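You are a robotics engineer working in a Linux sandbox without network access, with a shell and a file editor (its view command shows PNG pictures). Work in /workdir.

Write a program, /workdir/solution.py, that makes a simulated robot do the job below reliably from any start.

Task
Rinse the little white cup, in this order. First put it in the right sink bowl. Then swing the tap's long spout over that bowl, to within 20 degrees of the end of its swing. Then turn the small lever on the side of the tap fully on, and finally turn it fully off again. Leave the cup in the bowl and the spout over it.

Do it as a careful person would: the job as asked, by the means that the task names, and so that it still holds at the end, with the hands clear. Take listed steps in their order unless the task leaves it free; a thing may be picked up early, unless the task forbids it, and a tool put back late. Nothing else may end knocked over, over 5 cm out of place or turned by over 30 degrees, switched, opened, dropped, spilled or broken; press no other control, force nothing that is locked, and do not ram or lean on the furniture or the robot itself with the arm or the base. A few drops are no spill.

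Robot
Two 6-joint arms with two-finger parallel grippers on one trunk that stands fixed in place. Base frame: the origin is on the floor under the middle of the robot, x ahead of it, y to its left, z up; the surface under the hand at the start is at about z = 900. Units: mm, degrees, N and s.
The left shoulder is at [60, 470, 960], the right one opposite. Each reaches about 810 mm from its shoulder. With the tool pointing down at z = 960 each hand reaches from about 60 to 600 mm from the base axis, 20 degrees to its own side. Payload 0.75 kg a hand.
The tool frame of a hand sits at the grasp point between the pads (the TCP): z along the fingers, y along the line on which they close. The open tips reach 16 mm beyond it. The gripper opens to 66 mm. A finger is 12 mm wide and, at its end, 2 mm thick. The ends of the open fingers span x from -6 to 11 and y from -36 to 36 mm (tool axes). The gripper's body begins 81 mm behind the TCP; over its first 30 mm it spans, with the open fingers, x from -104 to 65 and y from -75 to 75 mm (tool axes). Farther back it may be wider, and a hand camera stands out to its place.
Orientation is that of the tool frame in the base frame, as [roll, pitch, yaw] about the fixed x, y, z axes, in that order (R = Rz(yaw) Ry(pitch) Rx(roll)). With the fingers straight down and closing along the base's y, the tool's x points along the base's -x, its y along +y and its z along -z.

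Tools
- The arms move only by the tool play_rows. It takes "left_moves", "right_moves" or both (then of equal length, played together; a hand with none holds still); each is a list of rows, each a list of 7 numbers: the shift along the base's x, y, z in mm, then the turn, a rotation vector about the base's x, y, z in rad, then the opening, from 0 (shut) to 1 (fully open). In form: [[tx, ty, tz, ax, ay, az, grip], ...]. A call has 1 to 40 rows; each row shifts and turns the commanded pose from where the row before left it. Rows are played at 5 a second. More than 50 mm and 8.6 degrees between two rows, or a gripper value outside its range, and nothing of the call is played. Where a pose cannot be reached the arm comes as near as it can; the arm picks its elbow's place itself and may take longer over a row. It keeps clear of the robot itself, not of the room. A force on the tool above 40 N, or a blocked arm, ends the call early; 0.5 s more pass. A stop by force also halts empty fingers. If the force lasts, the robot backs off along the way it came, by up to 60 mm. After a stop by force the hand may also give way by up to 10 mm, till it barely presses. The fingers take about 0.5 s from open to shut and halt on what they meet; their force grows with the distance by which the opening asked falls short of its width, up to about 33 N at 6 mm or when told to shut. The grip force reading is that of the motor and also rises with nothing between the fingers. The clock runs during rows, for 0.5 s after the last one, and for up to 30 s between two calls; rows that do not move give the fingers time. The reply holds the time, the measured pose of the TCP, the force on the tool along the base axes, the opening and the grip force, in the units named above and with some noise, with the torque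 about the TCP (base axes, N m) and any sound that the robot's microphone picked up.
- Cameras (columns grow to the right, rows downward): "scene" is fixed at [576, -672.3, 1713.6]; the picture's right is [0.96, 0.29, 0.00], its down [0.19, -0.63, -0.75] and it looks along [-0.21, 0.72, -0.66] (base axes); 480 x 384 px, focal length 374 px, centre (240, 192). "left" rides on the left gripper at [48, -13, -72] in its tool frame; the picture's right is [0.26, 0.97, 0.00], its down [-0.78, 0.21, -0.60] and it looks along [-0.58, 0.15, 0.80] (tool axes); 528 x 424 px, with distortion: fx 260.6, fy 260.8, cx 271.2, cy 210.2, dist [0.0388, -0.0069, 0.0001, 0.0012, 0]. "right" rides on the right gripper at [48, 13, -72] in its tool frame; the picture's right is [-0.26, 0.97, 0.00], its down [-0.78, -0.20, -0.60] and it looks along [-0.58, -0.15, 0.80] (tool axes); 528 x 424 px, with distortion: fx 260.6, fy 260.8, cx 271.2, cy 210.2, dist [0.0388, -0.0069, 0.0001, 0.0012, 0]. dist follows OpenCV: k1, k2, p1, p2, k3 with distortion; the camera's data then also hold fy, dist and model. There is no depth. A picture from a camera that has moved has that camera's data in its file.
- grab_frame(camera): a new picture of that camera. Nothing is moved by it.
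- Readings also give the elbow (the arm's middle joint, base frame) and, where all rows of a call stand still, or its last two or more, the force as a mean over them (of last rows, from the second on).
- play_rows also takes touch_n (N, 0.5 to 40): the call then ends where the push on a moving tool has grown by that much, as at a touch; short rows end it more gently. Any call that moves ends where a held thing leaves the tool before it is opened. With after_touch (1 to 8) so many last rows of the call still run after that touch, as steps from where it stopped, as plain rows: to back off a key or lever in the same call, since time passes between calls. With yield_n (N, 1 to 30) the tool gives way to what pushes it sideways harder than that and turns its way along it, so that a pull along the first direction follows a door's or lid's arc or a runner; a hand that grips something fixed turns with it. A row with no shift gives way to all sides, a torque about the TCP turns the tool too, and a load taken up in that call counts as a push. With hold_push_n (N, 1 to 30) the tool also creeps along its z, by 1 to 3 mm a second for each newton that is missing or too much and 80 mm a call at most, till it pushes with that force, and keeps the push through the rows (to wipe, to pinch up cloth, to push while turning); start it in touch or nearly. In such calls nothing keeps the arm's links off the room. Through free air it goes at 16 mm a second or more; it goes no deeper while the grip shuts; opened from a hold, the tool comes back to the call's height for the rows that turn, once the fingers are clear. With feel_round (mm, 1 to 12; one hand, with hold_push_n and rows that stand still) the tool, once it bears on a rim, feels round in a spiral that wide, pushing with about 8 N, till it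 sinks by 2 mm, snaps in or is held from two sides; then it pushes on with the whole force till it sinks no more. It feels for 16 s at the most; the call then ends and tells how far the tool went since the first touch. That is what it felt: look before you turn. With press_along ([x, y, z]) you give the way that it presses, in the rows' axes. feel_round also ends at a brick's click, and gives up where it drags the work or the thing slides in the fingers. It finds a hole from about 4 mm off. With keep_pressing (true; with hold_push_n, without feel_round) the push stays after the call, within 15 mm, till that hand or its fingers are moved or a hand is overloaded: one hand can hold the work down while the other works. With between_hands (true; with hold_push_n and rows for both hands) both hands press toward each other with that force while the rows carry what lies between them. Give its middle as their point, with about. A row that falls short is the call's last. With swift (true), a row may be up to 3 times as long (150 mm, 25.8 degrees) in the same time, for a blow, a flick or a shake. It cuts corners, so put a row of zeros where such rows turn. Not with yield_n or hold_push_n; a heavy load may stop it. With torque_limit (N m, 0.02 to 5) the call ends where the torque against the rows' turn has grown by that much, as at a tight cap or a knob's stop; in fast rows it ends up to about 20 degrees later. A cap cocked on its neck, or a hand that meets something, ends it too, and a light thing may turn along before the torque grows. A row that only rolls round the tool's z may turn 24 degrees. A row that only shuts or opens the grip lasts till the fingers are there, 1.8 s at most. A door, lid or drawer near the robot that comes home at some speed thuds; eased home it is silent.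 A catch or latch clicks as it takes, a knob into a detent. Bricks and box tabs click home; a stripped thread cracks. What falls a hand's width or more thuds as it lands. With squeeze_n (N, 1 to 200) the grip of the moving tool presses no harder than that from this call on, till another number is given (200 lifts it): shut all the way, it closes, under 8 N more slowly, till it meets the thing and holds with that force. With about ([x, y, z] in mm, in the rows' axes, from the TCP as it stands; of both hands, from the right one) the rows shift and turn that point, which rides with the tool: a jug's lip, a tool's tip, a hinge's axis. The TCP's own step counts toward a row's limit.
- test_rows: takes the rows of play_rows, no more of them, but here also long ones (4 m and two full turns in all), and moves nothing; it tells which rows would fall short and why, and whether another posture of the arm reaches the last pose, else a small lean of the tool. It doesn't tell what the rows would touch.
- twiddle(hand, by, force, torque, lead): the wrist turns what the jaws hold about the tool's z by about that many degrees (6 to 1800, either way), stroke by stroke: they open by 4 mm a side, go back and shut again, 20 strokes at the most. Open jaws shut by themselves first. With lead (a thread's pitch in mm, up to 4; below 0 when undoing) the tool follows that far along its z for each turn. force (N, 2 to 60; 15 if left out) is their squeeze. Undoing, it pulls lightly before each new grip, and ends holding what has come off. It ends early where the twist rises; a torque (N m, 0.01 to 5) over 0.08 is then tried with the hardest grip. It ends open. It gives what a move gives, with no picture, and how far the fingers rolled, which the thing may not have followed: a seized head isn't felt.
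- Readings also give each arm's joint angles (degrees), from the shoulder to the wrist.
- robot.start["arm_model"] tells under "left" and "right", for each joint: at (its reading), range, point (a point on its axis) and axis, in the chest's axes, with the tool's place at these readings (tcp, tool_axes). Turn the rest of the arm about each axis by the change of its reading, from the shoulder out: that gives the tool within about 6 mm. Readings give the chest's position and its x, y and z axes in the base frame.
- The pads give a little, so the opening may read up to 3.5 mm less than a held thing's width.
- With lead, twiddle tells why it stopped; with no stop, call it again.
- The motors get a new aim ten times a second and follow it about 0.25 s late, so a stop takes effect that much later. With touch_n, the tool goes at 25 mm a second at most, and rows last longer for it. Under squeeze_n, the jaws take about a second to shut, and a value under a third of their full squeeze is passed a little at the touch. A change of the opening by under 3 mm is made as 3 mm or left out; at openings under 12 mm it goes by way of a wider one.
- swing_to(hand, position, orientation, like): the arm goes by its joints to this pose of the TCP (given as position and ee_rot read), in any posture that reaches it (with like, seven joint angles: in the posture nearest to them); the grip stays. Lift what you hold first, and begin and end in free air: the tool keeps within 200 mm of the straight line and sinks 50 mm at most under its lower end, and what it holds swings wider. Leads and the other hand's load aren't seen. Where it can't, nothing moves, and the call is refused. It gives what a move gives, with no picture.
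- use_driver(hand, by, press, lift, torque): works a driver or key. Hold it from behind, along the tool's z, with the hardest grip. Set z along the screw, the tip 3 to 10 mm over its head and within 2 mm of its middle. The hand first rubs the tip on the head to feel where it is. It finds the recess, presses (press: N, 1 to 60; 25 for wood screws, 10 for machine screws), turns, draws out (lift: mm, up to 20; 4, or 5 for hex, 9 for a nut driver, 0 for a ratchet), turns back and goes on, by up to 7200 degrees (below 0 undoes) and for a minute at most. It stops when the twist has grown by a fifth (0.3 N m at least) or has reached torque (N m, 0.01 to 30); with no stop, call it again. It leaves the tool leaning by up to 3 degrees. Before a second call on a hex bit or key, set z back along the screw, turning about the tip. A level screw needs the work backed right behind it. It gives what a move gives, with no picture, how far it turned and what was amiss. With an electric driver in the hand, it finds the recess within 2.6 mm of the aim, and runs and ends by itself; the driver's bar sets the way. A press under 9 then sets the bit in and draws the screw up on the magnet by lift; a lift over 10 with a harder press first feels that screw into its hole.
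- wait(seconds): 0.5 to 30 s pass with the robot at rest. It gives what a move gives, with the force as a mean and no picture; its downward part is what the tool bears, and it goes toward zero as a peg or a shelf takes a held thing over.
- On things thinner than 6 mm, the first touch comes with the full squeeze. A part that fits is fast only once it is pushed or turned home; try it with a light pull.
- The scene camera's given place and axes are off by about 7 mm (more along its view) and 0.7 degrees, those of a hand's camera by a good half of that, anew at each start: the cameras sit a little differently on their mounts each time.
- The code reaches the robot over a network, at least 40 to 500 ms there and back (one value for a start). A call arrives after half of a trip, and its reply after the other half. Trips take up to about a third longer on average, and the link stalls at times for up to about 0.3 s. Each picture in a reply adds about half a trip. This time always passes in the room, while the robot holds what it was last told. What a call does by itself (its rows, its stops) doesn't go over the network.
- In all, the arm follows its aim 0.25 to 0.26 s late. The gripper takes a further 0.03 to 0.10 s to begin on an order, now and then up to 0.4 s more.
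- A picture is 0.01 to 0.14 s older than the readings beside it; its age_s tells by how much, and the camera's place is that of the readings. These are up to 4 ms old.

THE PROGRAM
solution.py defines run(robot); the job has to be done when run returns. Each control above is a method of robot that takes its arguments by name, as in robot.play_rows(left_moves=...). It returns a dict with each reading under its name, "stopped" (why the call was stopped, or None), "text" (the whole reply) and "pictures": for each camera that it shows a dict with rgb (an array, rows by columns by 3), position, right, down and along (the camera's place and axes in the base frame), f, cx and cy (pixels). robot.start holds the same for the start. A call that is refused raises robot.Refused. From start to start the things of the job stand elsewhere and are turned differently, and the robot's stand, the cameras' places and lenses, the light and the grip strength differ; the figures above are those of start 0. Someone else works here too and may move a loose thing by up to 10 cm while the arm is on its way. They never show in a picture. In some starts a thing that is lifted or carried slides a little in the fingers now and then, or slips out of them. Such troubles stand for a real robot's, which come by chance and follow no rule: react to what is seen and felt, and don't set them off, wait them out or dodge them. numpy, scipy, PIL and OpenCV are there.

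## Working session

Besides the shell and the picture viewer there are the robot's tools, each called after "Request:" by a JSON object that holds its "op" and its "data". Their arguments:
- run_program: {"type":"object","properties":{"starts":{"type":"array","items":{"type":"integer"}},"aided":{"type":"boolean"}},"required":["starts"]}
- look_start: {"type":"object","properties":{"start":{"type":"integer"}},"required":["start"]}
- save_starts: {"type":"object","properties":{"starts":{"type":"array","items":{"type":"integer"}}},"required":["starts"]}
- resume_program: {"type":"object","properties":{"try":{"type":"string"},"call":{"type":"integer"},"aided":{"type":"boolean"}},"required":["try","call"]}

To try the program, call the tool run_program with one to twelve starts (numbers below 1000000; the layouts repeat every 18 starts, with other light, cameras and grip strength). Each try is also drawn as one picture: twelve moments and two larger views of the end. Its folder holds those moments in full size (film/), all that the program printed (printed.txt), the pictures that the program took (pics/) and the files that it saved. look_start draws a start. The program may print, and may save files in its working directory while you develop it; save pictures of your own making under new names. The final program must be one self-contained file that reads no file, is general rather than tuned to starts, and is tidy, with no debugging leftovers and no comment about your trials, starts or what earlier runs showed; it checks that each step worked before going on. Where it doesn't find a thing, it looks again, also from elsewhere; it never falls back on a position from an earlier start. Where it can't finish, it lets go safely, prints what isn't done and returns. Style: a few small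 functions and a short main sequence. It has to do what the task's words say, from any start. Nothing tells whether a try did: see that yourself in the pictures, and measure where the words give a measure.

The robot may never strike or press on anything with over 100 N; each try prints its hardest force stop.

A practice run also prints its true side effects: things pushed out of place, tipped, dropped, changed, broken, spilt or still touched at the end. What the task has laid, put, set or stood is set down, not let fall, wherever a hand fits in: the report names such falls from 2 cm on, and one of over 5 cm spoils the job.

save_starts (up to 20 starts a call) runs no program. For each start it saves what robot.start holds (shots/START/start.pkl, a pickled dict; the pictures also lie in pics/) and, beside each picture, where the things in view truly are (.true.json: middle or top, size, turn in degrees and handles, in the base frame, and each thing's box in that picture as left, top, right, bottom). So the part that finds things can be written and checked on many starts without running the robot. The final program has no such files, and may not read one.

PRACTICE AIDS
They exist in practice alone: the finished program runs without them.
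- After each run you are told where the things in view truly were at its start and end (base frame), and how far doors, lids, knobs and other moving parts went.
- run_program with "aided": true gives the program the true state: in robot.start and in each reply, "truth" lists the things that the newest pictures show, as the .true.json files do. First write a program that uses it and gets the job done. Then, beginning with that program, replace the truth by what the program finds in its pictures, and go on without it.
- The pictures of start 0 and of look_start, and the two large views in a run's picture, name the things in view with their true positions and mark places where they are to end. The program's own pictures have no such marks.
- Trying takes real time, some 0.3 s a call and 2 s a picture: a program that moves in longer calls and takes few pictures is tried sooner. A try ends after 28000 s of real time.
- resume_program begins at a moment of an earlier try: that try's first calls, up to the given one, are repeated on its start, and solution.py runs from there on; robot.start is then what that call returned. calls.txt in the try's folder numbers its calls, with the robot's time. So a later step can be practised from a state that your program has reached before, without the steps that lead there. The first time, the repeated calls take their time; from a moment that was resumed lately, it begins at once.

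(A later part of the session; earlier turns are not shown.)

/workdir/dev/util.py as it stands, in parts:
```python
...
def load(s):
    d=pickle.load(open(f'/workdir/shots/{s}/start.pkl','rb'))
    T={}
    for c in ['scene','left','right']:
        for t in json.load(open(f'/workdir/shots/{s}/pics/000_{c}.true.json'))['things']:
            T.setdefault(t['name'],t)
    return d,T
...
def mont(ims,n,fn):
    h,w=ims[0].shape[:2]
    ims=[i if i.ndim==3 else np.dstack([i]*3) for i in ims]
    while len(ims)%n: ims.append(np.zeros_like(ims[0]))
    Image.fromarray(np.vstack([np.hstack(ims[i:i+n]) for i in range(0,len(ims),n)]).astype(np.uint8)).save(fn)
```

View /workdir/dev/a.png

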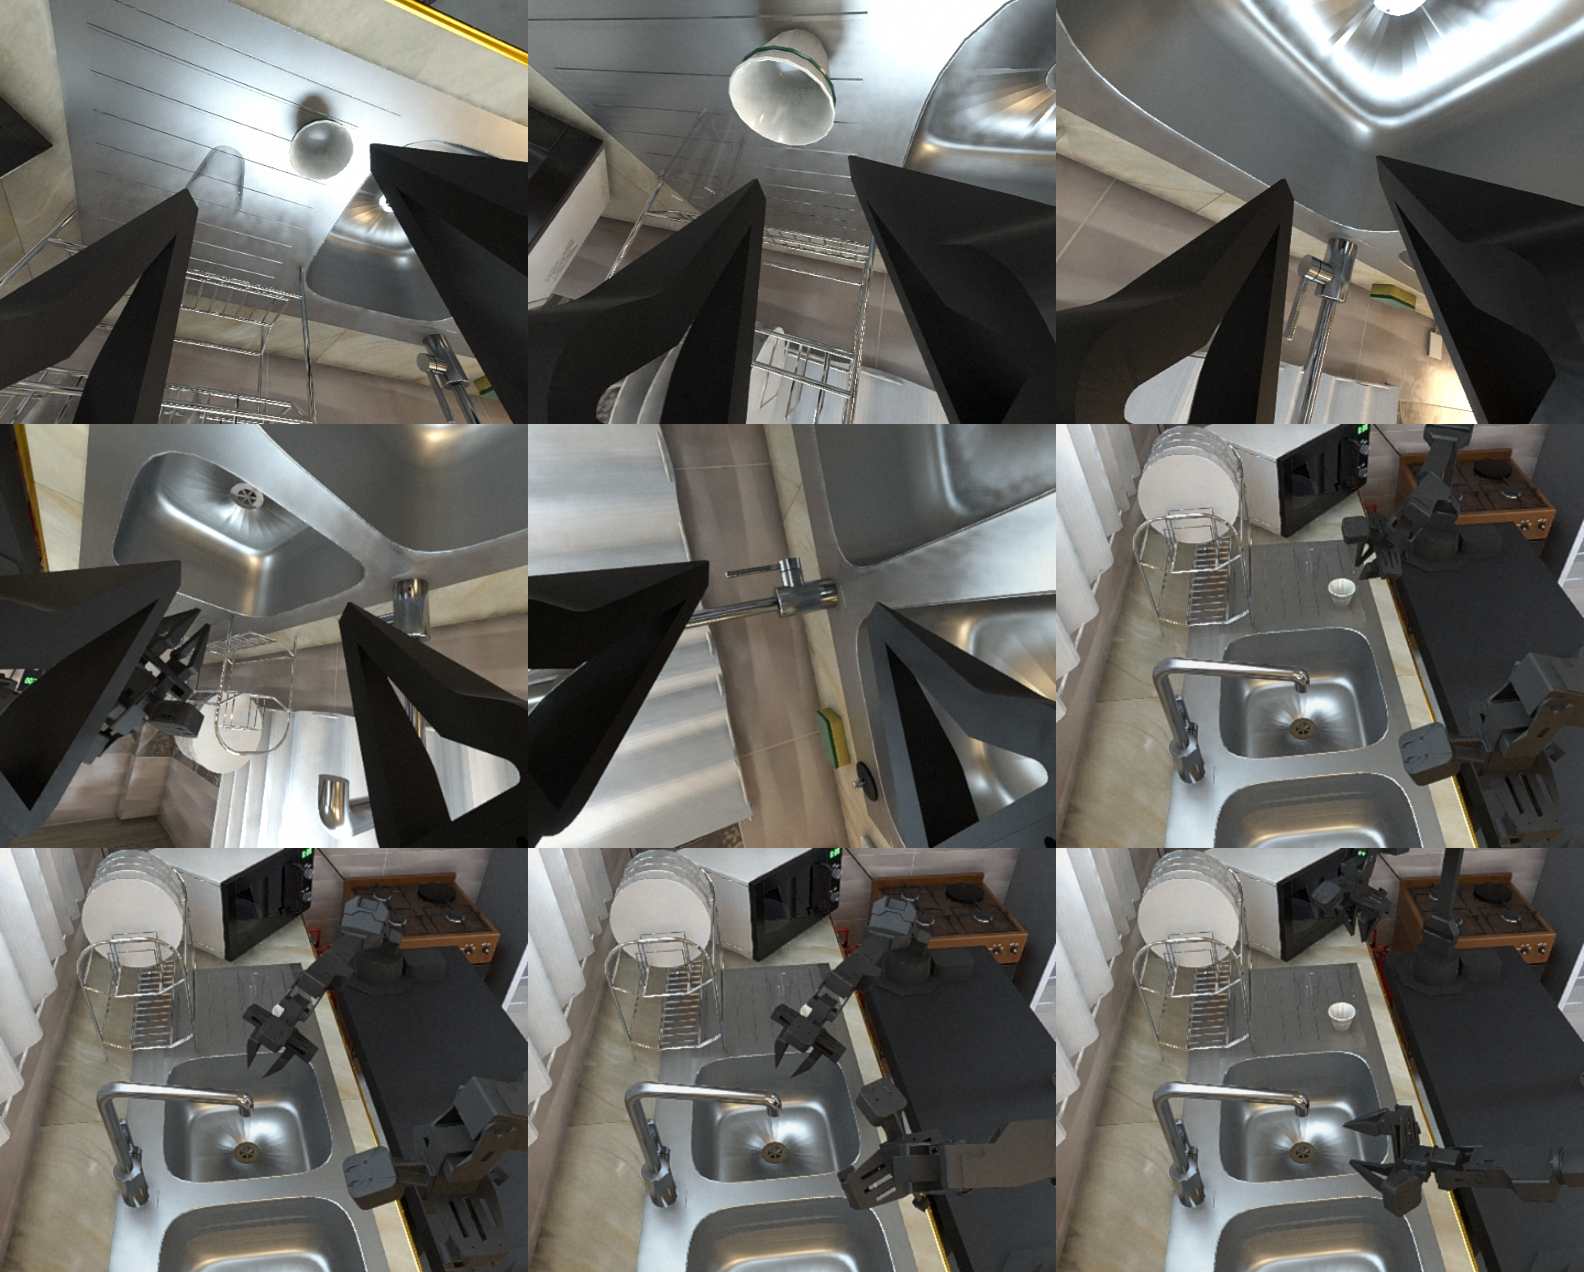

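```bash
cd /workdir/dev; cat > vis0.py <<'E'
import numpy as np, cv2
from scipy.spatial.transform import Rotation as Rot
from scipy.ndimage import map_coordinates
def unit(v): return v/np.linalg.norm(v,axis=-1,keepdims=True)
class View:
    def __init__(s,pic):
        s.K=np.array([[pic['f'],0,pic['cx']],[0,pic.get('fy',pic['f']),pic['cy']],[0,0,1.]])
        s.rgb=np.ascontiguousarray(pic['rgb'],np.uint8)
        if 'dist' in pic: s.rgb=cv2.undistort(s.rgb,s.K,np.array(pic['dist'],float))
        s.pos=np.array(pic['position'],float); s.axes=Rot.from_matrix(np.array([pic[k] for k in('right','down','along')]).T).as_matrix()
        g=cv2.GaussianBlur(np.log(s.rgb.astype(np.float32)+25),(0,0),0.8)
        gx,gy=cv2.Sobel(g,-1,1,0)/8,cv2.Sobel(g,-1,0,1)/8
        J=cv2.GaussianBlur(np.dstack([(gx*gx-gy*gy).mean(2),(2*gx*gy).mean(2),(gx*gx+gy*gy).mean(2)]),(0,0),0.7)
        s.J=J
        m=np.sqrt(J[...,2])+1e-6
        s.E=J[...,:2]/(m*(cv2.dilate(m,np.ones((5,5)))+0.015))[...,None]
    def project(s,P):
        c=(P-s.pos)@s.axes@s.K.T
        return c[...,:2]/np.maximum(c[...,2:],1)
    def score(s,P,blur):
        uv=s.project(P); m=uv.mean(-2).astype(np.float32); t=unit(uv[...,1,:]-uv[...,0,:])
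        E=cv2.GaussianBlur(s.E,(0,0),blur)*np.hypot(1,blur/1.5) if blur else s.E
        e=cv2.remap(E.astype(np.float32),m[...,0],m[...,1],cv2.INTER_LINEAR)
        return -(e[...,0]*(t[...,0]**2-t[...,1]**2)+e[...,1]*2*t[...,0]*t[...,1])
def curve(P): P=np.asarray(P,float); return np.stack([P[:-1],P[1:]],1)
def line(a,b,n): return curve(np.linspace(a,b,n+1))
def ring(c,a,b=None,e=2,n=48):
    t=np.linspace(0,2*np.pi,n+1); x,y=np.cos(t),np.sin(t); r=(abs(x)**e+abs(y)**e)**(-1/e)
    return curve(np.array(c)+np.stack([a*r*x,(b or a)*r*y,0*t],1))
def rod(a,b,r,eye,n):
    a,b=np.array(a,float),np.array(b,float); side=unit(np.cross(b-a,eye-a))*r
    return np.vstack([line(a+side,b+side,n),line(a-side,b-side,n)])
D=dict(a=161,b=163,e=5,cx=0,cy=0,lx=0,ly=375,front=-207,back=235,y0=-510,y1=570,body=23,col=11,lev=4.5,hub=14,hubend=117,top=1179,L=200,drain=26,dz=754,levtop=1035,drop=35,rz=903)
def model(eye,D=D,ang=-10):
    g=type('g',(),D); T=np.array([205,175,0.]); u=-np.array([np.cos(np.radians(ang)),np.sin(np.radians(ang)),0]); Z=np.array([0,0,1.])
    return np.vstack([ring([g.cx,g.cy,g.rz],g.a,g.b,g.e,96),ring([g.lx,g.ly,g.rz],g.a,g.b,g.e,96),
      line([g.front,g.y0,902],[g.front,g.y1,902],30),line([g.back,-150,902],[g.back,g.y1,902],25),line([g.front,g.y0,902],[80,g.y0,902],12),line([g.front,g.y1,902],[g.back,g.y1,902],12),
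      rod(T+905*Z,T+991*Z,g.body,eye,10),rod(T+1000*Z,T+1150*Z,g.col,eye,16),rod([205,125,975],[205,125,1030],g.lev,eye,8),rod([205,148,958],[205,120,958],g.hub,eye,4),
      rod(T+g.top*Z+u*30,T+g.top*Z+u*(g.L-30),g.col,eye,14),rod(T+(g.top-15)*Z+u*g.L,T+(g.top-g.drop)*Z+u*g.L,g.col,eye,4),ring([0,0,g.dz],g.drain,n=16)])
def moved(P,q,c):
    R=Rot.from_rotvec(q[:,3:],degrees=True).as_matrix()
    return ((P-c).reshape(-1,3)@R.transpose(0,2,1)+(c+q[:,:3])[:,None]).reshape(len(q),*P.shape)
def search(f,mean,sd,blurs=(8,8,6,5,4,3,2,2,1,1,0,0),n=600,seed=0):
    rng=np.random.default_rng(seed); mean=np.array(mean,float); sd=np.array(sd,float)
    q=mean+rng.normal(size=(4*n,len(sd)))*sd
    for b in blurs:
        sc=f(q,b)-0.002*(((q-mean)/sd)**2).sum(1)
        o=np.argsort(-sc)[:40]; best=q[o]; top=sc[o[0]]
        i,j,k=rng.integers(0,40,(3,n))
        q=np.vstack([best,best[i//2]+(best[j]-best[k])*rng.uniform(.2,.8,(n,1))+rng.normal(size=(n,len(sd)))*sd*0.004*(b+.5)])
    return best[0],top
def draw(v,P,k=2,im=None,col=(255,0,0)):
    im=cv2.resize(v.rgb,None,fx=k,fy=k,interpolation=cv2.INTER_CUBIC) if im is None else im
    for u in v.project(P).mean(1):
        if abs(u).max()<2000: cv2.circle(im,tuple(int(round(x)) for x in (u+.5)*k-.5),1,col,-1)
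    return im
def fix(v,q,c):
    R=Rot.from_rotvec(q[3:],degrees=True).as_matrix()
    v.pos=R.T@(v.pos-c-q[:3])+c; v.axes=R.T@v.axes
E
cat > t1.py <<'E'
from util import *; from vis0 import *; import time
V=[]
for s in range(20):
    d,T=load(s); o=np.array(T['sink right']['top'])*[1,1,0]
    for cam in ('scene','left'):
        v=View(d['pictures'][cam]); v.pos-=o; V.append((f'{s}{cam}',v))
for t,r in pickle.load(open('../runs/002_start18/log.pkl','rb')):
    for c,p in (r.get('pictures') or {}).items():
        if c!='scene': v=View(p); v.pos-=[490,55,0]; V.append(('r'+c,v))
for n,v in V:
    P=model(v.pos); c=v.pos.copy(); t=time.time()
    sd=[8,8,8,.8,.8,.8] if 'scene' in n else [8,8,8,3,3,3]
    q,sc=search(lambda q,b:v.score(moved(P,q,c),b).mean(1),[0]*6,sd)
    v.pos0,v.axes0=v.pos.copy(),v.axes.copy()
    fix(v,q,c); print(n,q.round(1),round(sc,2),round(time.time()-t,1))
pickle.dump(V,open('V.pkl','wb'))
mont([cv2.resize(draw(v,model(v.pos)),(660,530),interpolation=cv2.INTER_AREA) for n,v in V[-9:]],3,'a.png')
E
python3 t1.py
```

```text
0scene [-1.3  1.4  4.3  0.7 -0.4 -0.1] 0.56 1.1
0left [ -0.2  -8.6 -13.8  -2.8  -2.2   2.3] 0.2 1.0
1scene [ -2.6 -10.3 -12.9   0.9  -0.6   0.7] 0.36 1.1
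1left [-3.9 -5.  -3.4  2.3 -0.3  1.3] 0.23 1.0
2scene [-7.9 -2.3 -3.8  0.   0.2  0.9] 0.37 1.0
2left [-2.2 -2.8 -6.2  3.   0.5 -3.6] 0.22 1.0
3scene [ 2.4 -4.3 -7.4  0.2  0.1 -0.3] 0.45 1.0
3left [ -1.   -6.3 -10.5   2.4   1.2  -1.1] 0.23 1.0
4scene [-1.2 -0.8 -2.4 -0.3 -0.1 -0.8] 0.56 1.0
4left [ -2.6 -12.   -5.8   1.5  -2.9   0.4] 0.22 1.0
5scene [-6.2 -1.1  2.4  0.5 -0.2  0.1] 0.55 1.0
5left [ 1.1 -4.5 -8.8  2.8  1.3  1.5] 0.22 1.0
6scene [  2.3 -12.6  -8.3  -0.8  -0.5   0.8] 0.35 1.0
6left [-3.4  0.2 -5.8  2.1 -1.2 -2.1] 0.21 1.0
7scene [-1.5 -3.7 -0.9 -1.1 -0.3  0.4] 0.38 1.0
7left [  1.5 -10.8  -9.    1.5  -1.1  -1.3] 0.21 1.0
8scene [  5.6 -14.3 -14.2  -0.7   0.    1. ] 0.34 1.0
8left [-6.   4.8 -5.1 -2.  -1.  -2.7] 0.19 1.1
9scene [ 5.1 -3.4 -6.9  0.2 -0.3  0.8] 0.4 1.0
9left [-7.3  7.4 -7.4  0.3 -0.9  1.4] 0.12 1.0
10scene [-3.2  4.2 -1.2  0.3 -0.2 -0.1] 0.39 1.0
10left [  3.   -3.1 -10.    0.4  -0.2   0.4] 0.24 0.9
11scene [ -7.7 -16.3 -10.    0.7   0.3   0.6] 0.34 1.0
11left [-5.9 -6.6 -9.5 -0.5 -1.7  0.8] 0.22 0.9
12scene [-5.4 -8.6 -8.  -0.1 -0.3 -0.8] 0.44 0.9
12left [ -7.9  -9.2 -11.1   2.7  -2.2  -4.3] 0.2 1.0
13scene [-3.5 -0.7 -7.1 -0.2 -0.   0.4] 0.44 0.9
13left [-7.7  1.6 -0.9 -0.2 -1.1 -4.1] 0.21 1.0
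14scene [-1.9 14.6 -3.5  0.2 -0.1  0.7] 0.56 1.1
14left [ -4.6   1.  -12.4  -1.6  -2.6  -3.3] 0.19 1.0
15scene [-1.2  8.4 -4.   0.1  0.1 -0.1] 0.54 1.0
15left [ 2.5 -6.8 -8.2 -0.8  0.6  2.5] 0.2 1.0
16scene [ -2.  -12.3  -6.3  -0.3   0.2   0.5] 0.44 1.0
16left [  1.7  -9.  -17.5   0.   -1.6   1.1] 0.2 1.1
17scene [-6.7  1.5 -1.   0.3  0.5  0.6] 0.55 1.0
17left [-8.6 -7.8 -9.5  1.3 -0.4 -4. ] 0.19 1.0
18scene [-1.   0.3 -7.5 -0.4 -0.   0.2] 0.44 1.0
18left [ -0.8  -2.3 -11.7  -2.9  -2.    1.5] 0.19 1.0
19scene [ 2.1 -4.4 -6.2 -0.9 -0.   0.7] 0.43 1.1
19left [  5.3  -0.1 -16.9   2.1   0.    0.8] 0.2 1.0
rright [ 2.2  8.1  7.7 -0.1  0.5 -4. ] 0.18 0.9
rright [10.1  9.7  7.8 -0.7  3.5 -2.1] 0.03 1.1
rright [-1.8  0.2 -4.1  2.5  0.7 -3.4] 0.19 1.0
rleft [ -8.2 -12.7   1.1  -3.3  -0.1   5.2] 0.24 1.0
rleft [  1.8  -0.1 -10.8  -3.    2.    4.7] 0.26 1.1
```

View /workdir/dev/a.png

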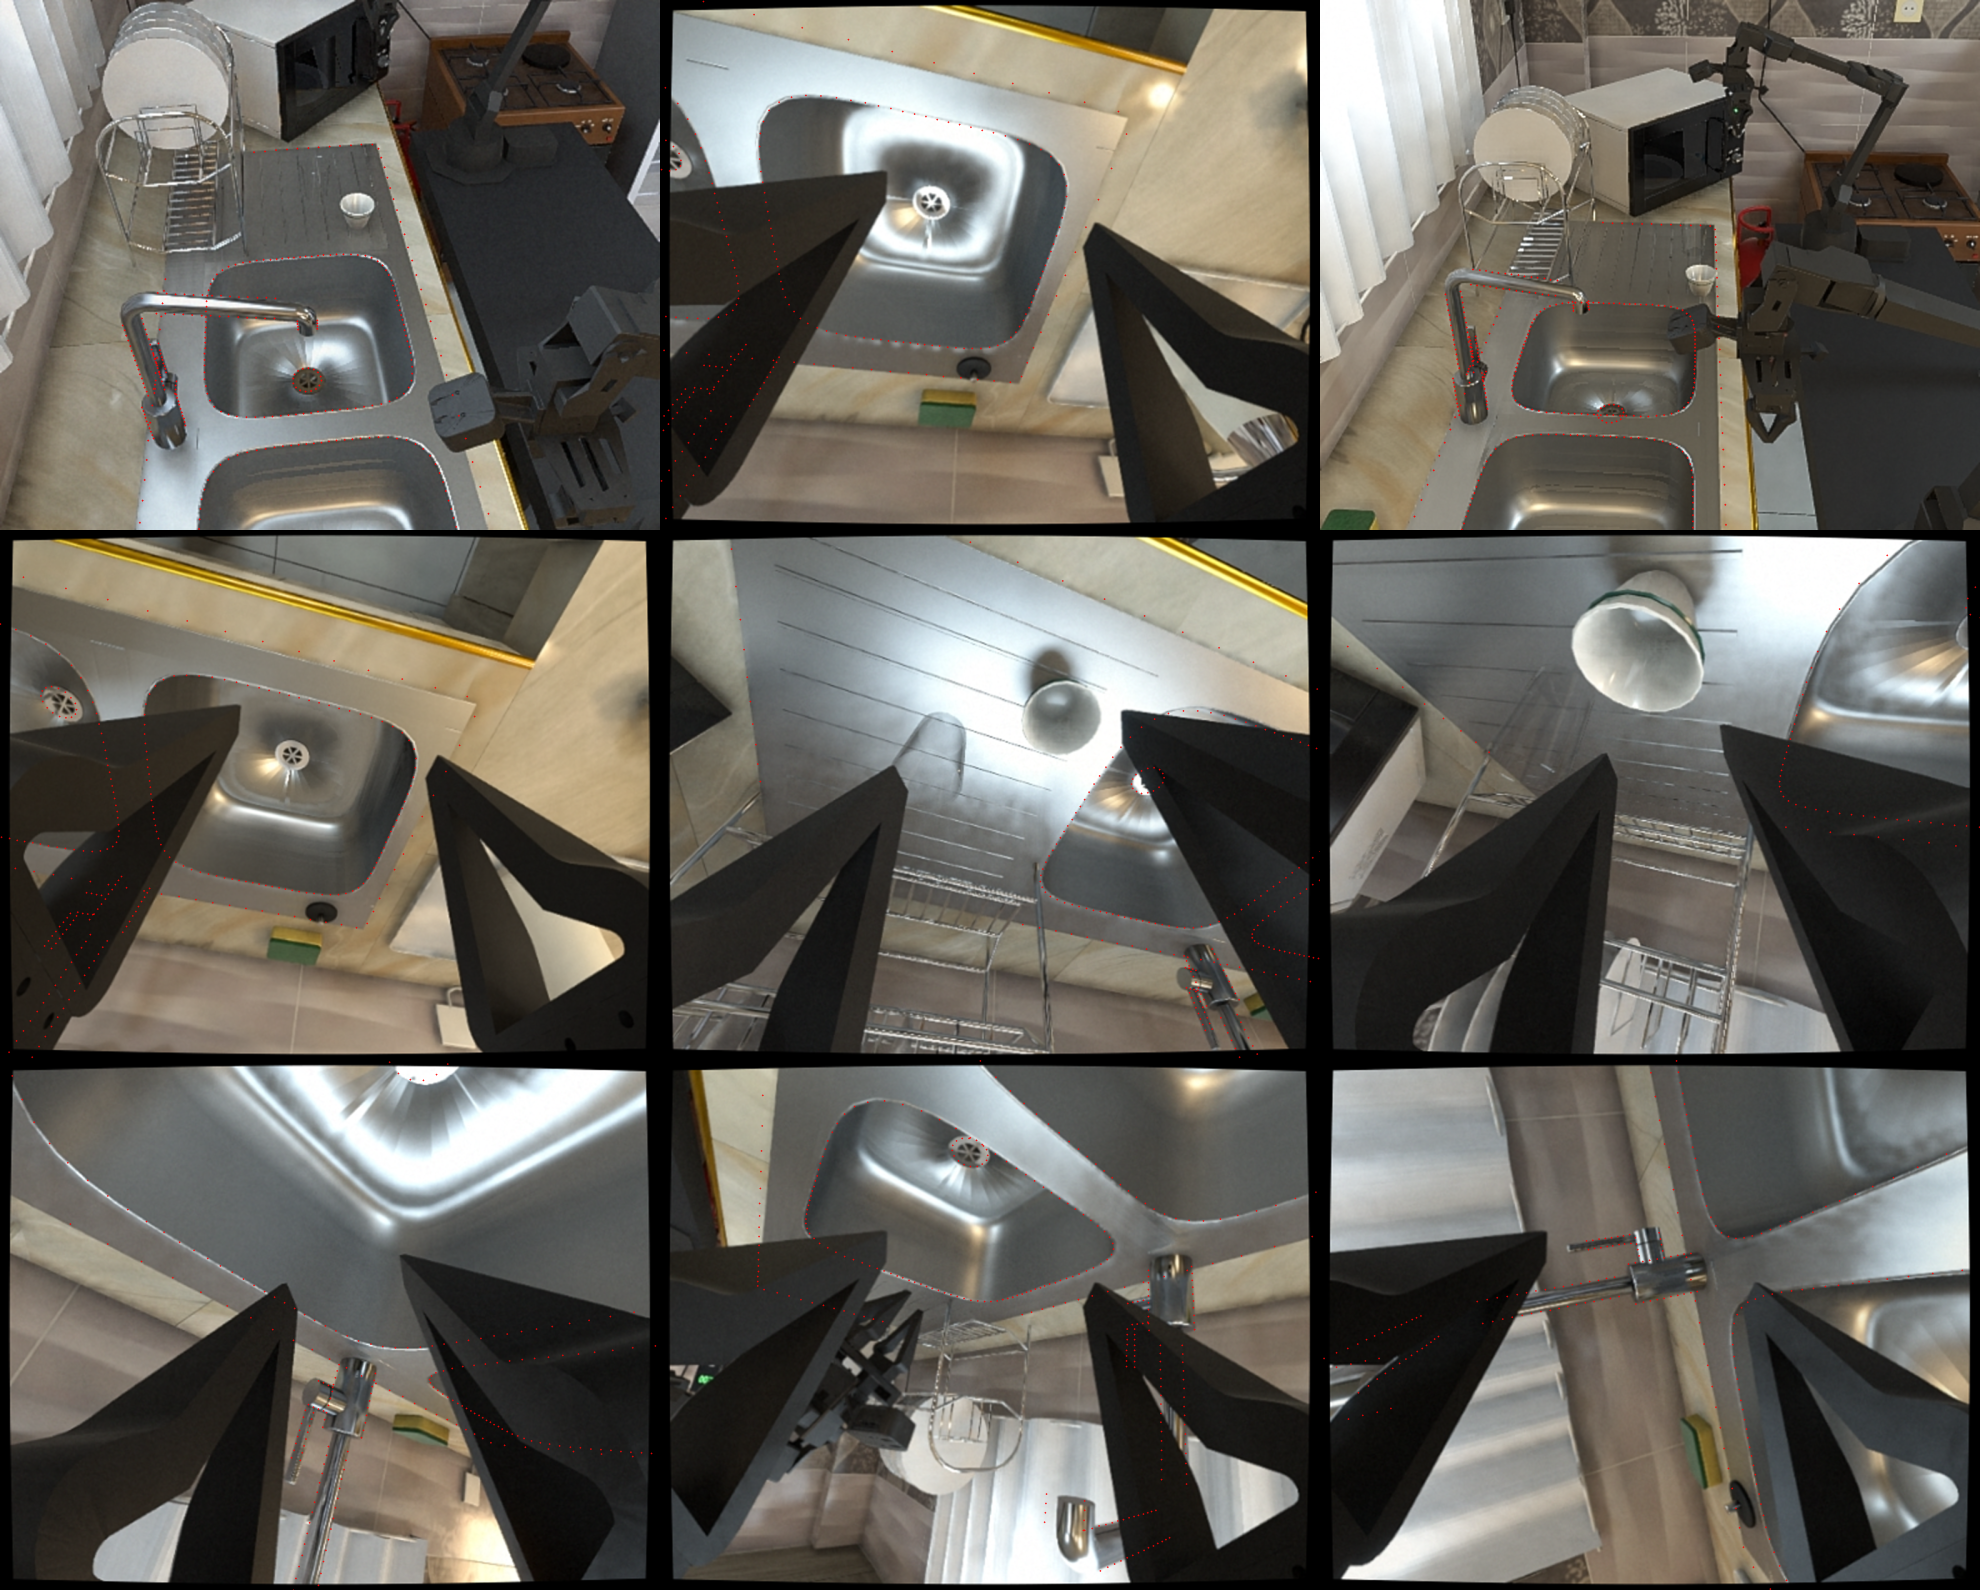

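```bash
cd /workdir/dev; cat > t2.py <<'E'
from util import *; from vis0 import *; import time
V=[(n,v) for n,v in pickle.load(open('V.pkl','rb'))]
del V[-4]
keys=['a','b','e','cx','cy','lx','ly','front','back','y0','y1','body','col','lev','hub','top','L','drain','dz']
D=dict(D)
def meas(v,P,w):
    uv=v.project(P); m=uv.mean(1); t=unit(uv[:,1]-uv[:,0]); n=np.stack([-t[:,1],t[:,0]],1)
    d=np.arange(-w,w+.01,.25); S=(m[:,None]+n[:,None]*d[None,:,None]).astype(np.float32)
    e=cv2.remap(v.E,S[...,0],S[...,1],cv2.INTER_CUBIC)
    s=-(e[...,0]*(t[:,0]**2-t[:,1]**2)[:,None]+e[...,1]*(2*t[:,0]*t[:,1])[:,None])
    i=s.argmax(1); ok=(s.max(1)>.3)&(i>0)&(i<len(d)-1)
    return m+n*d[i][:,None],n,ok
for it in range(14):
    nk=len(keys); N=nk+6*len(V); H=np.zeros((N,N)); g=np.zeros(N); rs=[]
    for vi,(name,v) in enumerate(V):
        P=model(v.pos,D); tg,n,ok=meas(v,P,4 if it<6 else 2.5)
        res=lambda P:((v.project(P).mean(-2)-tg)*n).sum(-1)
        r=res(P); w=ok/(1+(r/(1.5 if it<8 else .6))**2)/0.7**2; rs+=list(r[ok])
        J=[(res(model(v.pos,{**D,k:D[k]+.01}))-r)/.01 for k in keys]+list((res(moved(P,np.eye(6)*.01,v.pos))-r)/.01)
        J=np.array(J).T; idx=np.r_[:nk,nk+6*vi:nk+6*vi+6]
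        H[np.ix_(idx,idx)]+=J.T@(J*w[:,None]); g[idx]+=J.T@(w*r)
        i3=idx[nk:nk+3]; H[i3,i3]+=1/49; g[i3]+=(v.pos0-v.pos)/49
    H+=np.eye(N)*1e-2
    x=-np.linalg.solve(H,g)
    for k,dx in zip(keys,x): D[k]+=dx
    for vi,(name,v) in enumerate(V): fix(v,x[nk+6*vi:nk+6*vi+6],v.pos.copy())
    if it%4==1: print(it,np.median(np.abs(rs)).round(3),{k:round(float(D[k]),1) for k in keys})
for c in('scene','left'):
    e=np.array([np.r_[v.pos-v.pos0,Rot.from_matrix(v.axes@v.axes0.T).as_rotvec(degrees=True)] for n,v in V if c in n]); print(c,e.mean(0).round(1),e.std(0).round(1))
pickle.dump((V,D),open('V2.pkl','wb'))
E
python3 t2.py
```

```text
1 0.5 {'a': 161.6, 'b': 162.7, 'e': 4.9, 'cx': -0.9, 'cy': 1.0, 'lx': -0.1, 'ly': 373.7, 'front': -202.6, 'back': 238.6, 'y0': -517.3, 'y1': 565.4, 'body': 22.5, 'col': 10.0, 'lev': 5.8, 'hub': 15.0, 'top': 1177.3, 'L': 200.3, 'drain': 28.2, 'dz': 753.5}
5 0.25 {'a': 161.7, 'b': 162.5, 'e': 4.9, 'cx': -0.3, 'cy': 0.4, 'lx': -0.7, 'ly': 372.6, 'front': -200.3, 'back': 238.9, 'y0': -518.8, 'y1': 563.8, 'body': 22.2, 'col': 9.5, 'lev': 6.0, 'hub': 15.4, 'top': 1175.8, 'L': 199.6, 'drain': 29.2, 'dz': 754.5}
9 0.25 {'a': 161.6, 'b': 162.0, 'e': 4.9, 'cx': 0.1, 'cy': 0.2, 'lx': -0.5, 'ly': 371.4, 'front': -199.7, 'back': 239.5, 'y0': -518.0, 'y1': 561.9, 'body': 22.3, 'col': 9.9, 'lev': 5.8, 'hub': 15.4, 'top': 1175.9, 'L': 199.8, 'drain': 29.4, 'dz': 754.9}
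13 0.25 {'a': 161.5, 'b': 161.6, 'e': 4.9, 'cx': 0.3, 'cy': 0.1, 'lx': -0.2, 'ly': 370.3, 'front': -199.3, 'back': 239.7, 'y0': -517.2, 'y1': 560.5, 'body': 22.3, 'col': 10.1, 'lev': 5.8, 'hub': 15.4, 'top': 1176.5, 'L': 199.7, 'drain': 29.4, 'dz': 755.3}
scene [ 2.1  4.   1.  -0.2  0.1 -0.1] [5.4 7.1 6.1 0.6 0.3 0.5]
left [ 0.1  0.2  2.8 -0.3 -0.   0. ] [4.5 6.  4.7 2.1 1.5 2.6]
```

```bash
cd /workdir/dev; cat > kin.py <<'E'
import numpy as np
from scipy.spatial.transform import Rotation as Rot
def tool(heading, pitch=0, lean=0, spin=0):
    return (Rot.from_euler('z',heading,degrees=True)*Rot.from_euler('x',lean,degrees=True)*Rot.from_euler('y',180-pitch,degrees=True)*Rot.from_euler('z',spin,degrees=True))
def ik(side,p,R):
    S=np.array([60,470 if side=='left' else -470,960.]); M=R.as_matrix()
    W=np.array(p)-200*M[:,2]-S; d=np.linalg.norm(W); a,b=305.8,300.
    if d>a+b-.5: return d,None,None,None
    q1=np.arctan2(W[1],W[0]); el=np.arcsin(W[2]/d)
    up=el+np.arccos((a*a+d*d-b*b)/(2*a*d)); fo=el-np.arccos((b*b+d*d-a*a)/(2*b*d))
    F=Rot.from_euler('ZY',[q1,-fo]); rel=F.inv()*R*Rot.from_euler('y',-90,degrees=True)
    return d,np.r_[np.degrees([q1,np.pi/2-up])-[0,11.3],np.degrees(up-fo)+11.3,rel.as_euler('XYX',degrees=True)],S+a*np.array([np.cos(up)*np.cos(q1),np.cos(up)*np.sin(q1),np.sin(up)]),W+S
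E
cat > t3.py <<'E'
from kin import *
print(ik('right',[458.2,28.3,992.8],tool(50,25,-18))[:2])
box=np.array([[x,y,z] for x in(-30,65) for y in(-75,75) for z in(-81,-96,-111)]+[[-104,y,z] for y in(-30,30) for z in (-81,-96,-111)])
def clear(P):
    hw=np.interp(P[:,2],[754,765,790,903,915,916],[100,125,142,161,190,400]); r=(abs(P[:,0])**5+abs(P[:,1])**5)**.2
    return (hw-r).min()
for C in ([490,55],[540,55],[540,105]):
  O=np.array([*C,0])
  for off in (30,45,60):
    res=[]
    for lean in(-15,15):
     for spin in (0,180):
      best=None
      for h in range(-40,150,10):
        for p in range(0,50,5):
            R=tool(h,p,lean,spin); side=Rot.from_euler('z',h,degrees=True).apply([0,-np.sign(lean),0])
            tcp=np.array([-off,-off,754+38])+27*side
            d,q,e,w=ik('right',tcp+O,R)
            if d>568: continue
            c=clear(R.apply(box)+tcp)
            if best is None or c>best[0]: best=(round(c),'h',h,'p',p,'lean',lean,'spin',spin,'d',round(d),'wz',round(w[2]))
      res.append(best)
    print(C,off,res)
E
python3 t3.py; python3 -c "
from util import *
L=pickle.load(open('../runs/002_start18/log.pkl','rb'))
P=[p for t,r in L for c,p in (r.get('pictures') or {}).items()]
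a=cv2.resize(P[1]['rgb'][10:160,180:330],(600,600),interpolation=cv2.INTER_CUBIC)
b=cv2.resize((255*(P[4]['rgb'][110:230,200:320]/255.)**.6).astype('uint8'),(600,600),interpolation=cv2.INTER_CUBIC)
c=cv2.resize((255*(load(19)[0]['pictures']['scene']['rgb'][180:340,240:400]/255.)**.6).astype('uint8'),(600,600),interpolation=cv2.INTER_CUBIC)
mont([a,b,c],3,'a.png')"
```

```text
(np.float64(594.2749929788083), array([ 57.34222329,  47.41530554,  33.68899941, -20.01386411,
        75.79085438,   4.27681251]))
[490, 55] 30 [(1, 'h', 120, 'p', 0, 'lean', -15, 'spin', 0, 'd', 564, 'wz', 985), (-2, 'h', 90, 'p', 10, 'lean', -15, 'spin', 180, 'd', 562, 'wz', 982), (1, 'h', -30, 'p', 0, 'lean', 15, 'spin', 0, 'd', 559, 'wz', 985), (-2, 'h', 0, 'p', 10, 'lean', 15, 'spin', 180, 'd', 555, 'wz', 982)]
[490, 55] 45 [(-15, 'h', 120, 'p', 0, 'lean', -15, 'spin', 0, 'd', 543, 'wz', 985), (-17, 'h', 90, 'p', 5, 'lean', -15, 'spin', 180, 'd', 555, 'wz', 984), (-15, 'h', -30, 'p', 0, 'lean', 15, 'spin', 0, 'd', 538, 'wz', 985), (-17, 'h', 0, 'p', 5, 'lean', 15, 'spin', 180, 'd', 545, 'wz', 984)]
[490, 55] 60 [(-32, 'h', 120, 'p', 0, 'lean', -15, 'spin', 0, 'd', 522, 'wz', 985), (-32, 'h', 90, 'p', 0, 'lean', -15, 'spin', 180, 'd', 549, 'wz', 985), (-29, 'h', 90, 'p', 35, 'lean', 15, 'spin', 0, 'd', 562, 'wz', 950), (-32, 'h', 0, 'p', 0, 'lean', 15, 'spin', 180, 'd', 535, 'wz', 985)]
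[540, 55] 30 [(-10, 'h', 100, 'p', 20, 'lean', -15, 'spin', 0, 'd', 568, 'wz', 974), (-15, 'h', 80, 'p', 25, 'lean', -15, 'spin', 180, 'd', 558, 'wz', 967), (-10, 'h', 0, 'p', 20, 'lean', 15, 'spin', 0, 'd', 567, 'wz', 974), (-15, 'h', 10, 'p', 25, 'lean', 15, 'spin', 180, 'd', 557, 'wz', 967)]
[540, 55] 45 [(-19, 'h', 100, 'p', 10, 'lean', -15, 'spin', 0, 'd', 566, 'wz', 982), (-24, 'h', 80, 'p', 15, 'lean', -15, 'spin', 180, 'd', 565, 'wz', 979), (-19, 'h', -10, 'p', 10, 'lean', 15, 'spin', 0, 'd', 564, 'wz', 982), (-18, 'h', 0, 'p', 10, 'lean', 15, 'spin', 180, 'd', 568, 'wz', 982)]
[540, 55] 60 [(-32, 'h', 120, 'p', 0, 'lean', -15, 'spin', 0, 'd', 553, 'wz', 985), (-32, 'h', 90, 'p', 5, 'lean', -15, 'spin', 180, 'd', 563, 'wz', 984), (-32, 'h', -30, 'p', 0, 'lean', 15, 'spin', 0, 'd', 550, 'wz', 985), (-32, 'h', 0, 'p', 5, 'lean', 15, 'spin', 180, 'd', 559, 'wz', 984)]
[540, 105] 30 [(-22, 'h', 90, 'p', 40, 'lean', -15, 'spin', 0, 'd', 566, 'wz', 940), (-25, 'h', 70, 'p', 40, 'lean', -15, 'spin', 180, 'd', 564, 'wz', 940), (-24, 'h', 10, 'p', 40, 'lean', 15, 'spin', 0, 'd', 567, 'wz', 940), (-25, 'h', 20, 'p', 40, 'lean', 15, 'spin', 180, 'd', 563, 'wz', 940)]
[540, 105] 45 [(-33, 'h', 90, 'p', 30, 'lean', -15, 'spin', 0, 'd', 563, 'wz', 959), (-37, 'h', 70, 'p', 35, 'lean', -15, 'spin', 180, 'd', 555, 'wz', 950), (-33, 'h', 0, 'p', 30, 'lean', 15, 'spin', 0, 'd', 568, 'wz', 959), (-34, 'h', 20, 'p', 30, 'lean', 15, 'spin', 180, 'd', 563, 'wz', 959)]
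[540, 105] 60 [(-44, 'h', 100, 'p', 20, 'lean', -15, 'spin', 0, 'd', 563, 'wz', 974), (-47, 'h', 70, 'p', 25, 'lean', -15, 'spin', 180, 'd', 562, 'wz', 967), (-44, 'h', -10, 'p', 20, 'lean', 15, 'spin', 0, 'd', 566, 'wz', 974), (-43, 'h', 10, 'p', 20, 'lean', 15, 'spin', 180, 'd', 564, 'wz', 974)]
```

View /workdir/dev/a.png

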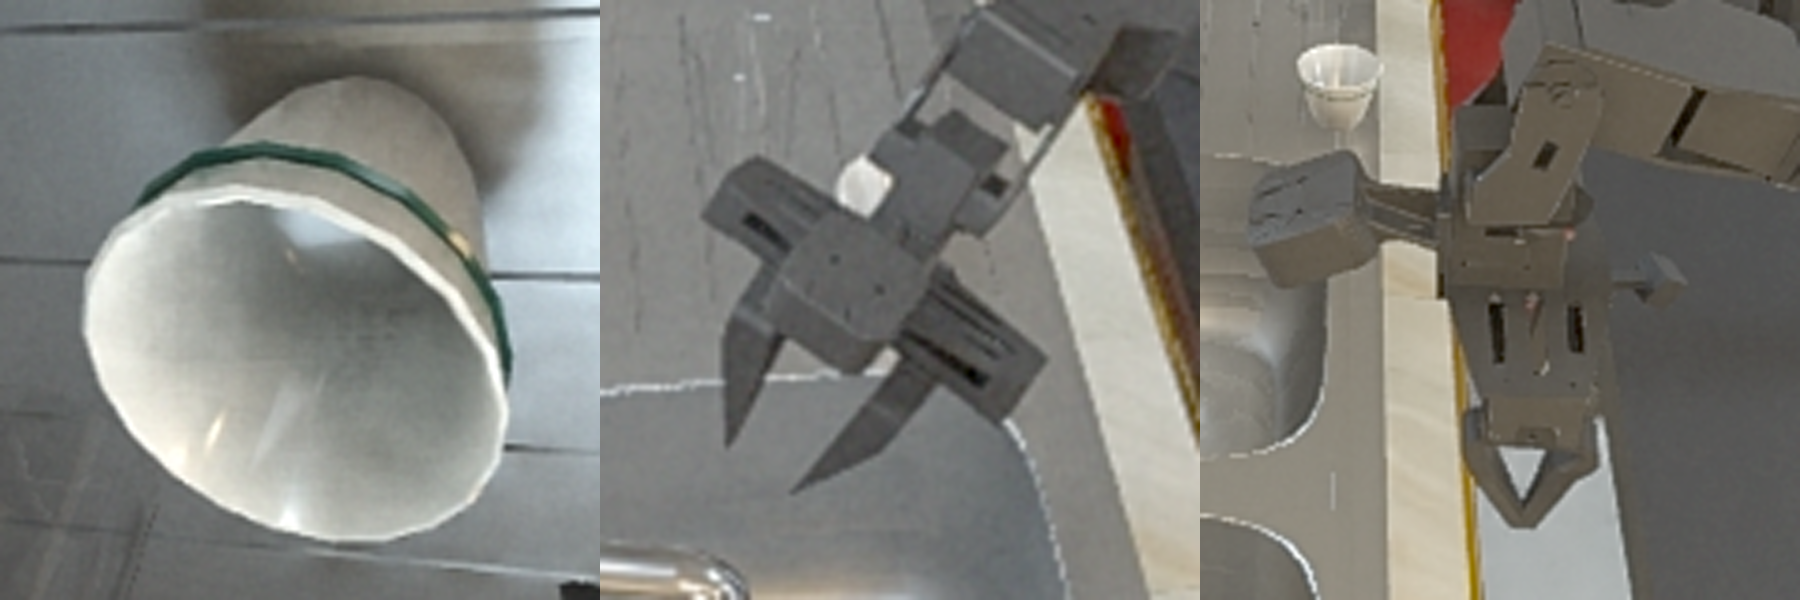

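```bash
cd /workdir/dev; cat > t3.py <<'E'
from kin import *
box=np.array([[x,y,z] for x in(-25,30) for y in(-75,75) for z in(-81,-96,-111)]+[[-104,y,z] for y in(-22,22) for z in (-90,-120)]+[[65,y,z] for y in(-5,28) for z in (-72,-110)])
def clear(P):
    hw=np.interp(P[:,2],[754,765,790,903,915,916],[100,125,146,161,190,400]); r=(abs(P[:,0])**5+abs(P[:,1])**5)**.2
    return (hw-r).min()
for dmax in (578,590):
 for C in ([490,55],[540,55],[540,105]):
    O=np.array([*C,0]); res=[]
    for lean in(-15,15):
      for h in range(-30,140,10):
        best=None
        for p in range(0,55,5):
          R=tool(h,p,lean); side=Rot.from_euler('z',h,degrees=True).apply([0,-np.sign(lean),0]); B=R.apply(box); z=R.apply([0,0,200])
          for ox in range(-70,21,5):
           for oy in range(20,-71,-5):
            tcp=np.array([ox,oy,754+38])+27*side
            w=tcp+O-z;d=np.linalg.norm(w-[60,-470,960])
            if d>dmax: continue
            c=clear(B+tcp)
            if best is None or c>best[0]: best=(round(c),h,p,ox,oy)
            break
        if best: res.append(best)
      print(dmax,C,lean,*res[::1]); res=[]
E
python3 t3.py | tr -d ' ' 
```

```text
578[490,55]-15(2,0,50,-20,-70)(34,10,45,20,-70)(35,20,40,20,-55)(37,30,35,20,-45)(35,40,25,15,-55)(36,50,20,20,-60)(35,60,20,20,-45)(36,70,20,20,-35)(41,80,25,20,-5)(50,90,35,20,20)(46,100,30,10,15)(40,110,30,-5,15)(34,120,30,-20,15)(28,130,25,-40,15)
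578[490,55]15(28,-30,15,-10,-15)(35,-20,35,15,-15)(42,-10,40,20,0)(51,0,40,20,20)(41,10,25,-10,20)(36,20,20,-30,20)(35,30,20,-45,20)(35,40,20,-60,20)(40,50,25,-50,20)(43,60,30,-50,20)(45,70,35,-55,20)(42,80,40,-65,20)(42,90,50,-70,20)(7,100,50,-70,-20)(-37,110,50,-70,-70)
578[540,55]-15(-48,0,50,-70,-70)(-1,10,50,-15,-70)(24,20,50,15,-60)(28,30,45,20,-50)(25,40,40,20,-45)(26,50,35,20,-45)(26,60,35,20,-30)(31,70,35,20,-20)(39,80,50,20,15)(35,90,50,5,15)(27,100,50,-15,15)(17,110,45,-35,10)(8,120,20,-40,-20)(1,130,15,-50,-25)
578[540,55]15(5,-30,20,-20,-45)(12,-20,35,-5,-35)(21,-10,50,10,-20)(30,0,50,10,0)(35,10,50,15,15)(30,20,40,-10,20)(26,30,35,-30,20)(26,40,35,-45,20)(26,50,35,-55,20)(28,60,45,-50,20)(32,70,50,-55,20)(23,80,50,-70,5)(-17,90,50,-70,-40)
578[540,105]-15(-41,20,50,-50,-70)(4,30,50,0,-70)(8,40,50,10,-55)(12,50,50,15,-40)(15,60,50,15,-30)(17,70,50,10,-20)(15,80,50,0,-15)(7,90,50,-20,-10)(-2,100,50,-40,-10)(-11,110,45,-65,-10)(-22,120,30,-70,-35)(-29,130,5,-65,-65)
578[540,105]15(-27,-30,15,-55,-70)(-20,-20,30,-35,-65)(-12,-10,45,-20,-50)(-3,0,50,-25,-25)(6,10,50,-20,-10)(8,20,50,-25,5)(10,30,50,-30,10)(12,40,50,-40,15)(13,50,50,-50,15)(9,60,50,-65,10)(4,70,50,-70,-10)(-27,80,50,-70,-45)
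590[490,55]-15(-30,-10,50,-60,-70)(27,0,50,5,-70)(37,10,40,20,-70)(40,20,35,20,-55)(42,30,30,20,-50)(40,40,20,15,-60)(38,50,20,20,-50)(39,60,15,20,-50)(39,70,15,20,-40)(42,80,15,20,-25)(50,90,35,20,20)(51,100,30,20,20)(47,110,20,5,10)(45,120,25,-10,20)(37,130,25,-30,20)
590[490,55]15(38,-30,5,-15,0)(44,-20,25,10,0)(50,-10,35,20,15)(51,0,40,20,20)(42,10,20,-5,20)(39,20,15,-40,20)(39,30,15,-50,20)(38,40,20,-40,20)(41,50,20,-55,15)(45,60,25,-55,20)(48,70,30,-55,15)(45,80,40,-50,20)(46,90,45,-65,20)(22,100,50,-70,-5)(-17,110,50,-70,-50)
590[540,55]-15(-23,0,50,-45,-70)(23,10,50,10,-70)(32,20,45,20,-60)(32,30,40,20,-50)(29,40,35,20,-45)(29,50,30,20,-45)(32,60,25,20,-50)(32,70,30,20,-25)(40,80,50,20,20)(42,90,45,10,20)(36,100,45,-5,20)(27,110,40,-25,15)(17,120,25,-35,-5)(10,130,5,-30,-30)
590[540,55]15(14,-30,25,-5,-40)(22,-20,40,10,-30)(31,-10,45,15,-10)(41,0,50,20,10)(40,10,50,20,20)(31,20,35,-5,20)(29,30,30,-35,20)(29,40,30,-45,20)(29,50,35,-40,20)(32,60,40,-45,20)(37,70,45,-55,20)(33,80,50,-65,15)(3,90,50,-70,-20)(-43,100,50,-70,-70)
590[540,105]-15(-16,20,50,-25,-70)(9,30,50,15,-65)(13,40,50,15,-45)(17,50,50,20,-30)(22,60,45,20,-30)(25,70,50,20,-15)(22,80,50,5,-5)(18,90,50,-10,0)(10,100,50,-30,0)(-1,110,50,-55,0)(-10,120,35,-70,-15)(-19,130,10,-60,-50)
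590[540,105]15(-17,-30,10,-55,-55)(-11,-20,35,-20,-60)(-2,-10,50,-5,-45)(7,0,50,-10,-20)(12,10,50,-10,-5)(17,20,50,-15,10)(20,30,50,-20,20)(19,40,45,-40,20)(18,50,50,-40,20)(19,60,50,-55,15)(16,70,50,-70,5)(-12,80,50,-70,-30)(-47,90,50,-70,-70)
```

```bash
cd /workdir/dev; cat > t4.py <<'E'
from util import *; from vis0 import *
V=[]
def add(pic,r,c):
    v=View(pic); R=Rot.from_euler('xyz',r[c+'_ee_rot'],degrees=True).as_matrix()
    v.pos=R.T@(v.pos-r[c+'_position']); v.axes=R.T@v.axes; v.w=r[c+'_gripper_width']; v.pos0=v.pos.copy(); V.append(v)
for s in range(20):
    d,T=load(s)
    for c in('left','right'): add(d['pictures'][c],d,c)
for t,r in pickle.load(open('../runs/002_start18/log.pkl','rb')):
    if 'time' in r: last=r
    for c,p in (r.get('pictures') or {}).items():
        if c!='scene': add(p,last,c)
def back(v,u,y):
    d=v.axes@np.linalg.inv(v.K)@[*u,1]; return (v.pos+d*(y-v.pos[1])/d[1]).round(1)
v=V[41]; print(v.pos,v.w)
for u in[(229,179),(238,198),(218,420),(120,420)]: print(back(v,u,-16.5))
pickle.dump(V,open('F.pkl','wb'))
g=lambda im:(255*(im/255.)**.5).astype('uint8')
mont([cv2.resize(g(V[i].rgb),None,fx=1.5,fy=1.5) for i in(40,42,36,44)],2,'a.png')
E
python3 t4.py
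```

```text
[ 47.42596287  12.55355365 -72.41371649] 33.1
[  2.2 -16.5  16.6]
[ -8.  -16.5  18. ]
[-17.1 -16.5 -54.4]
[ 12.7 -16.5 -61.8]
```

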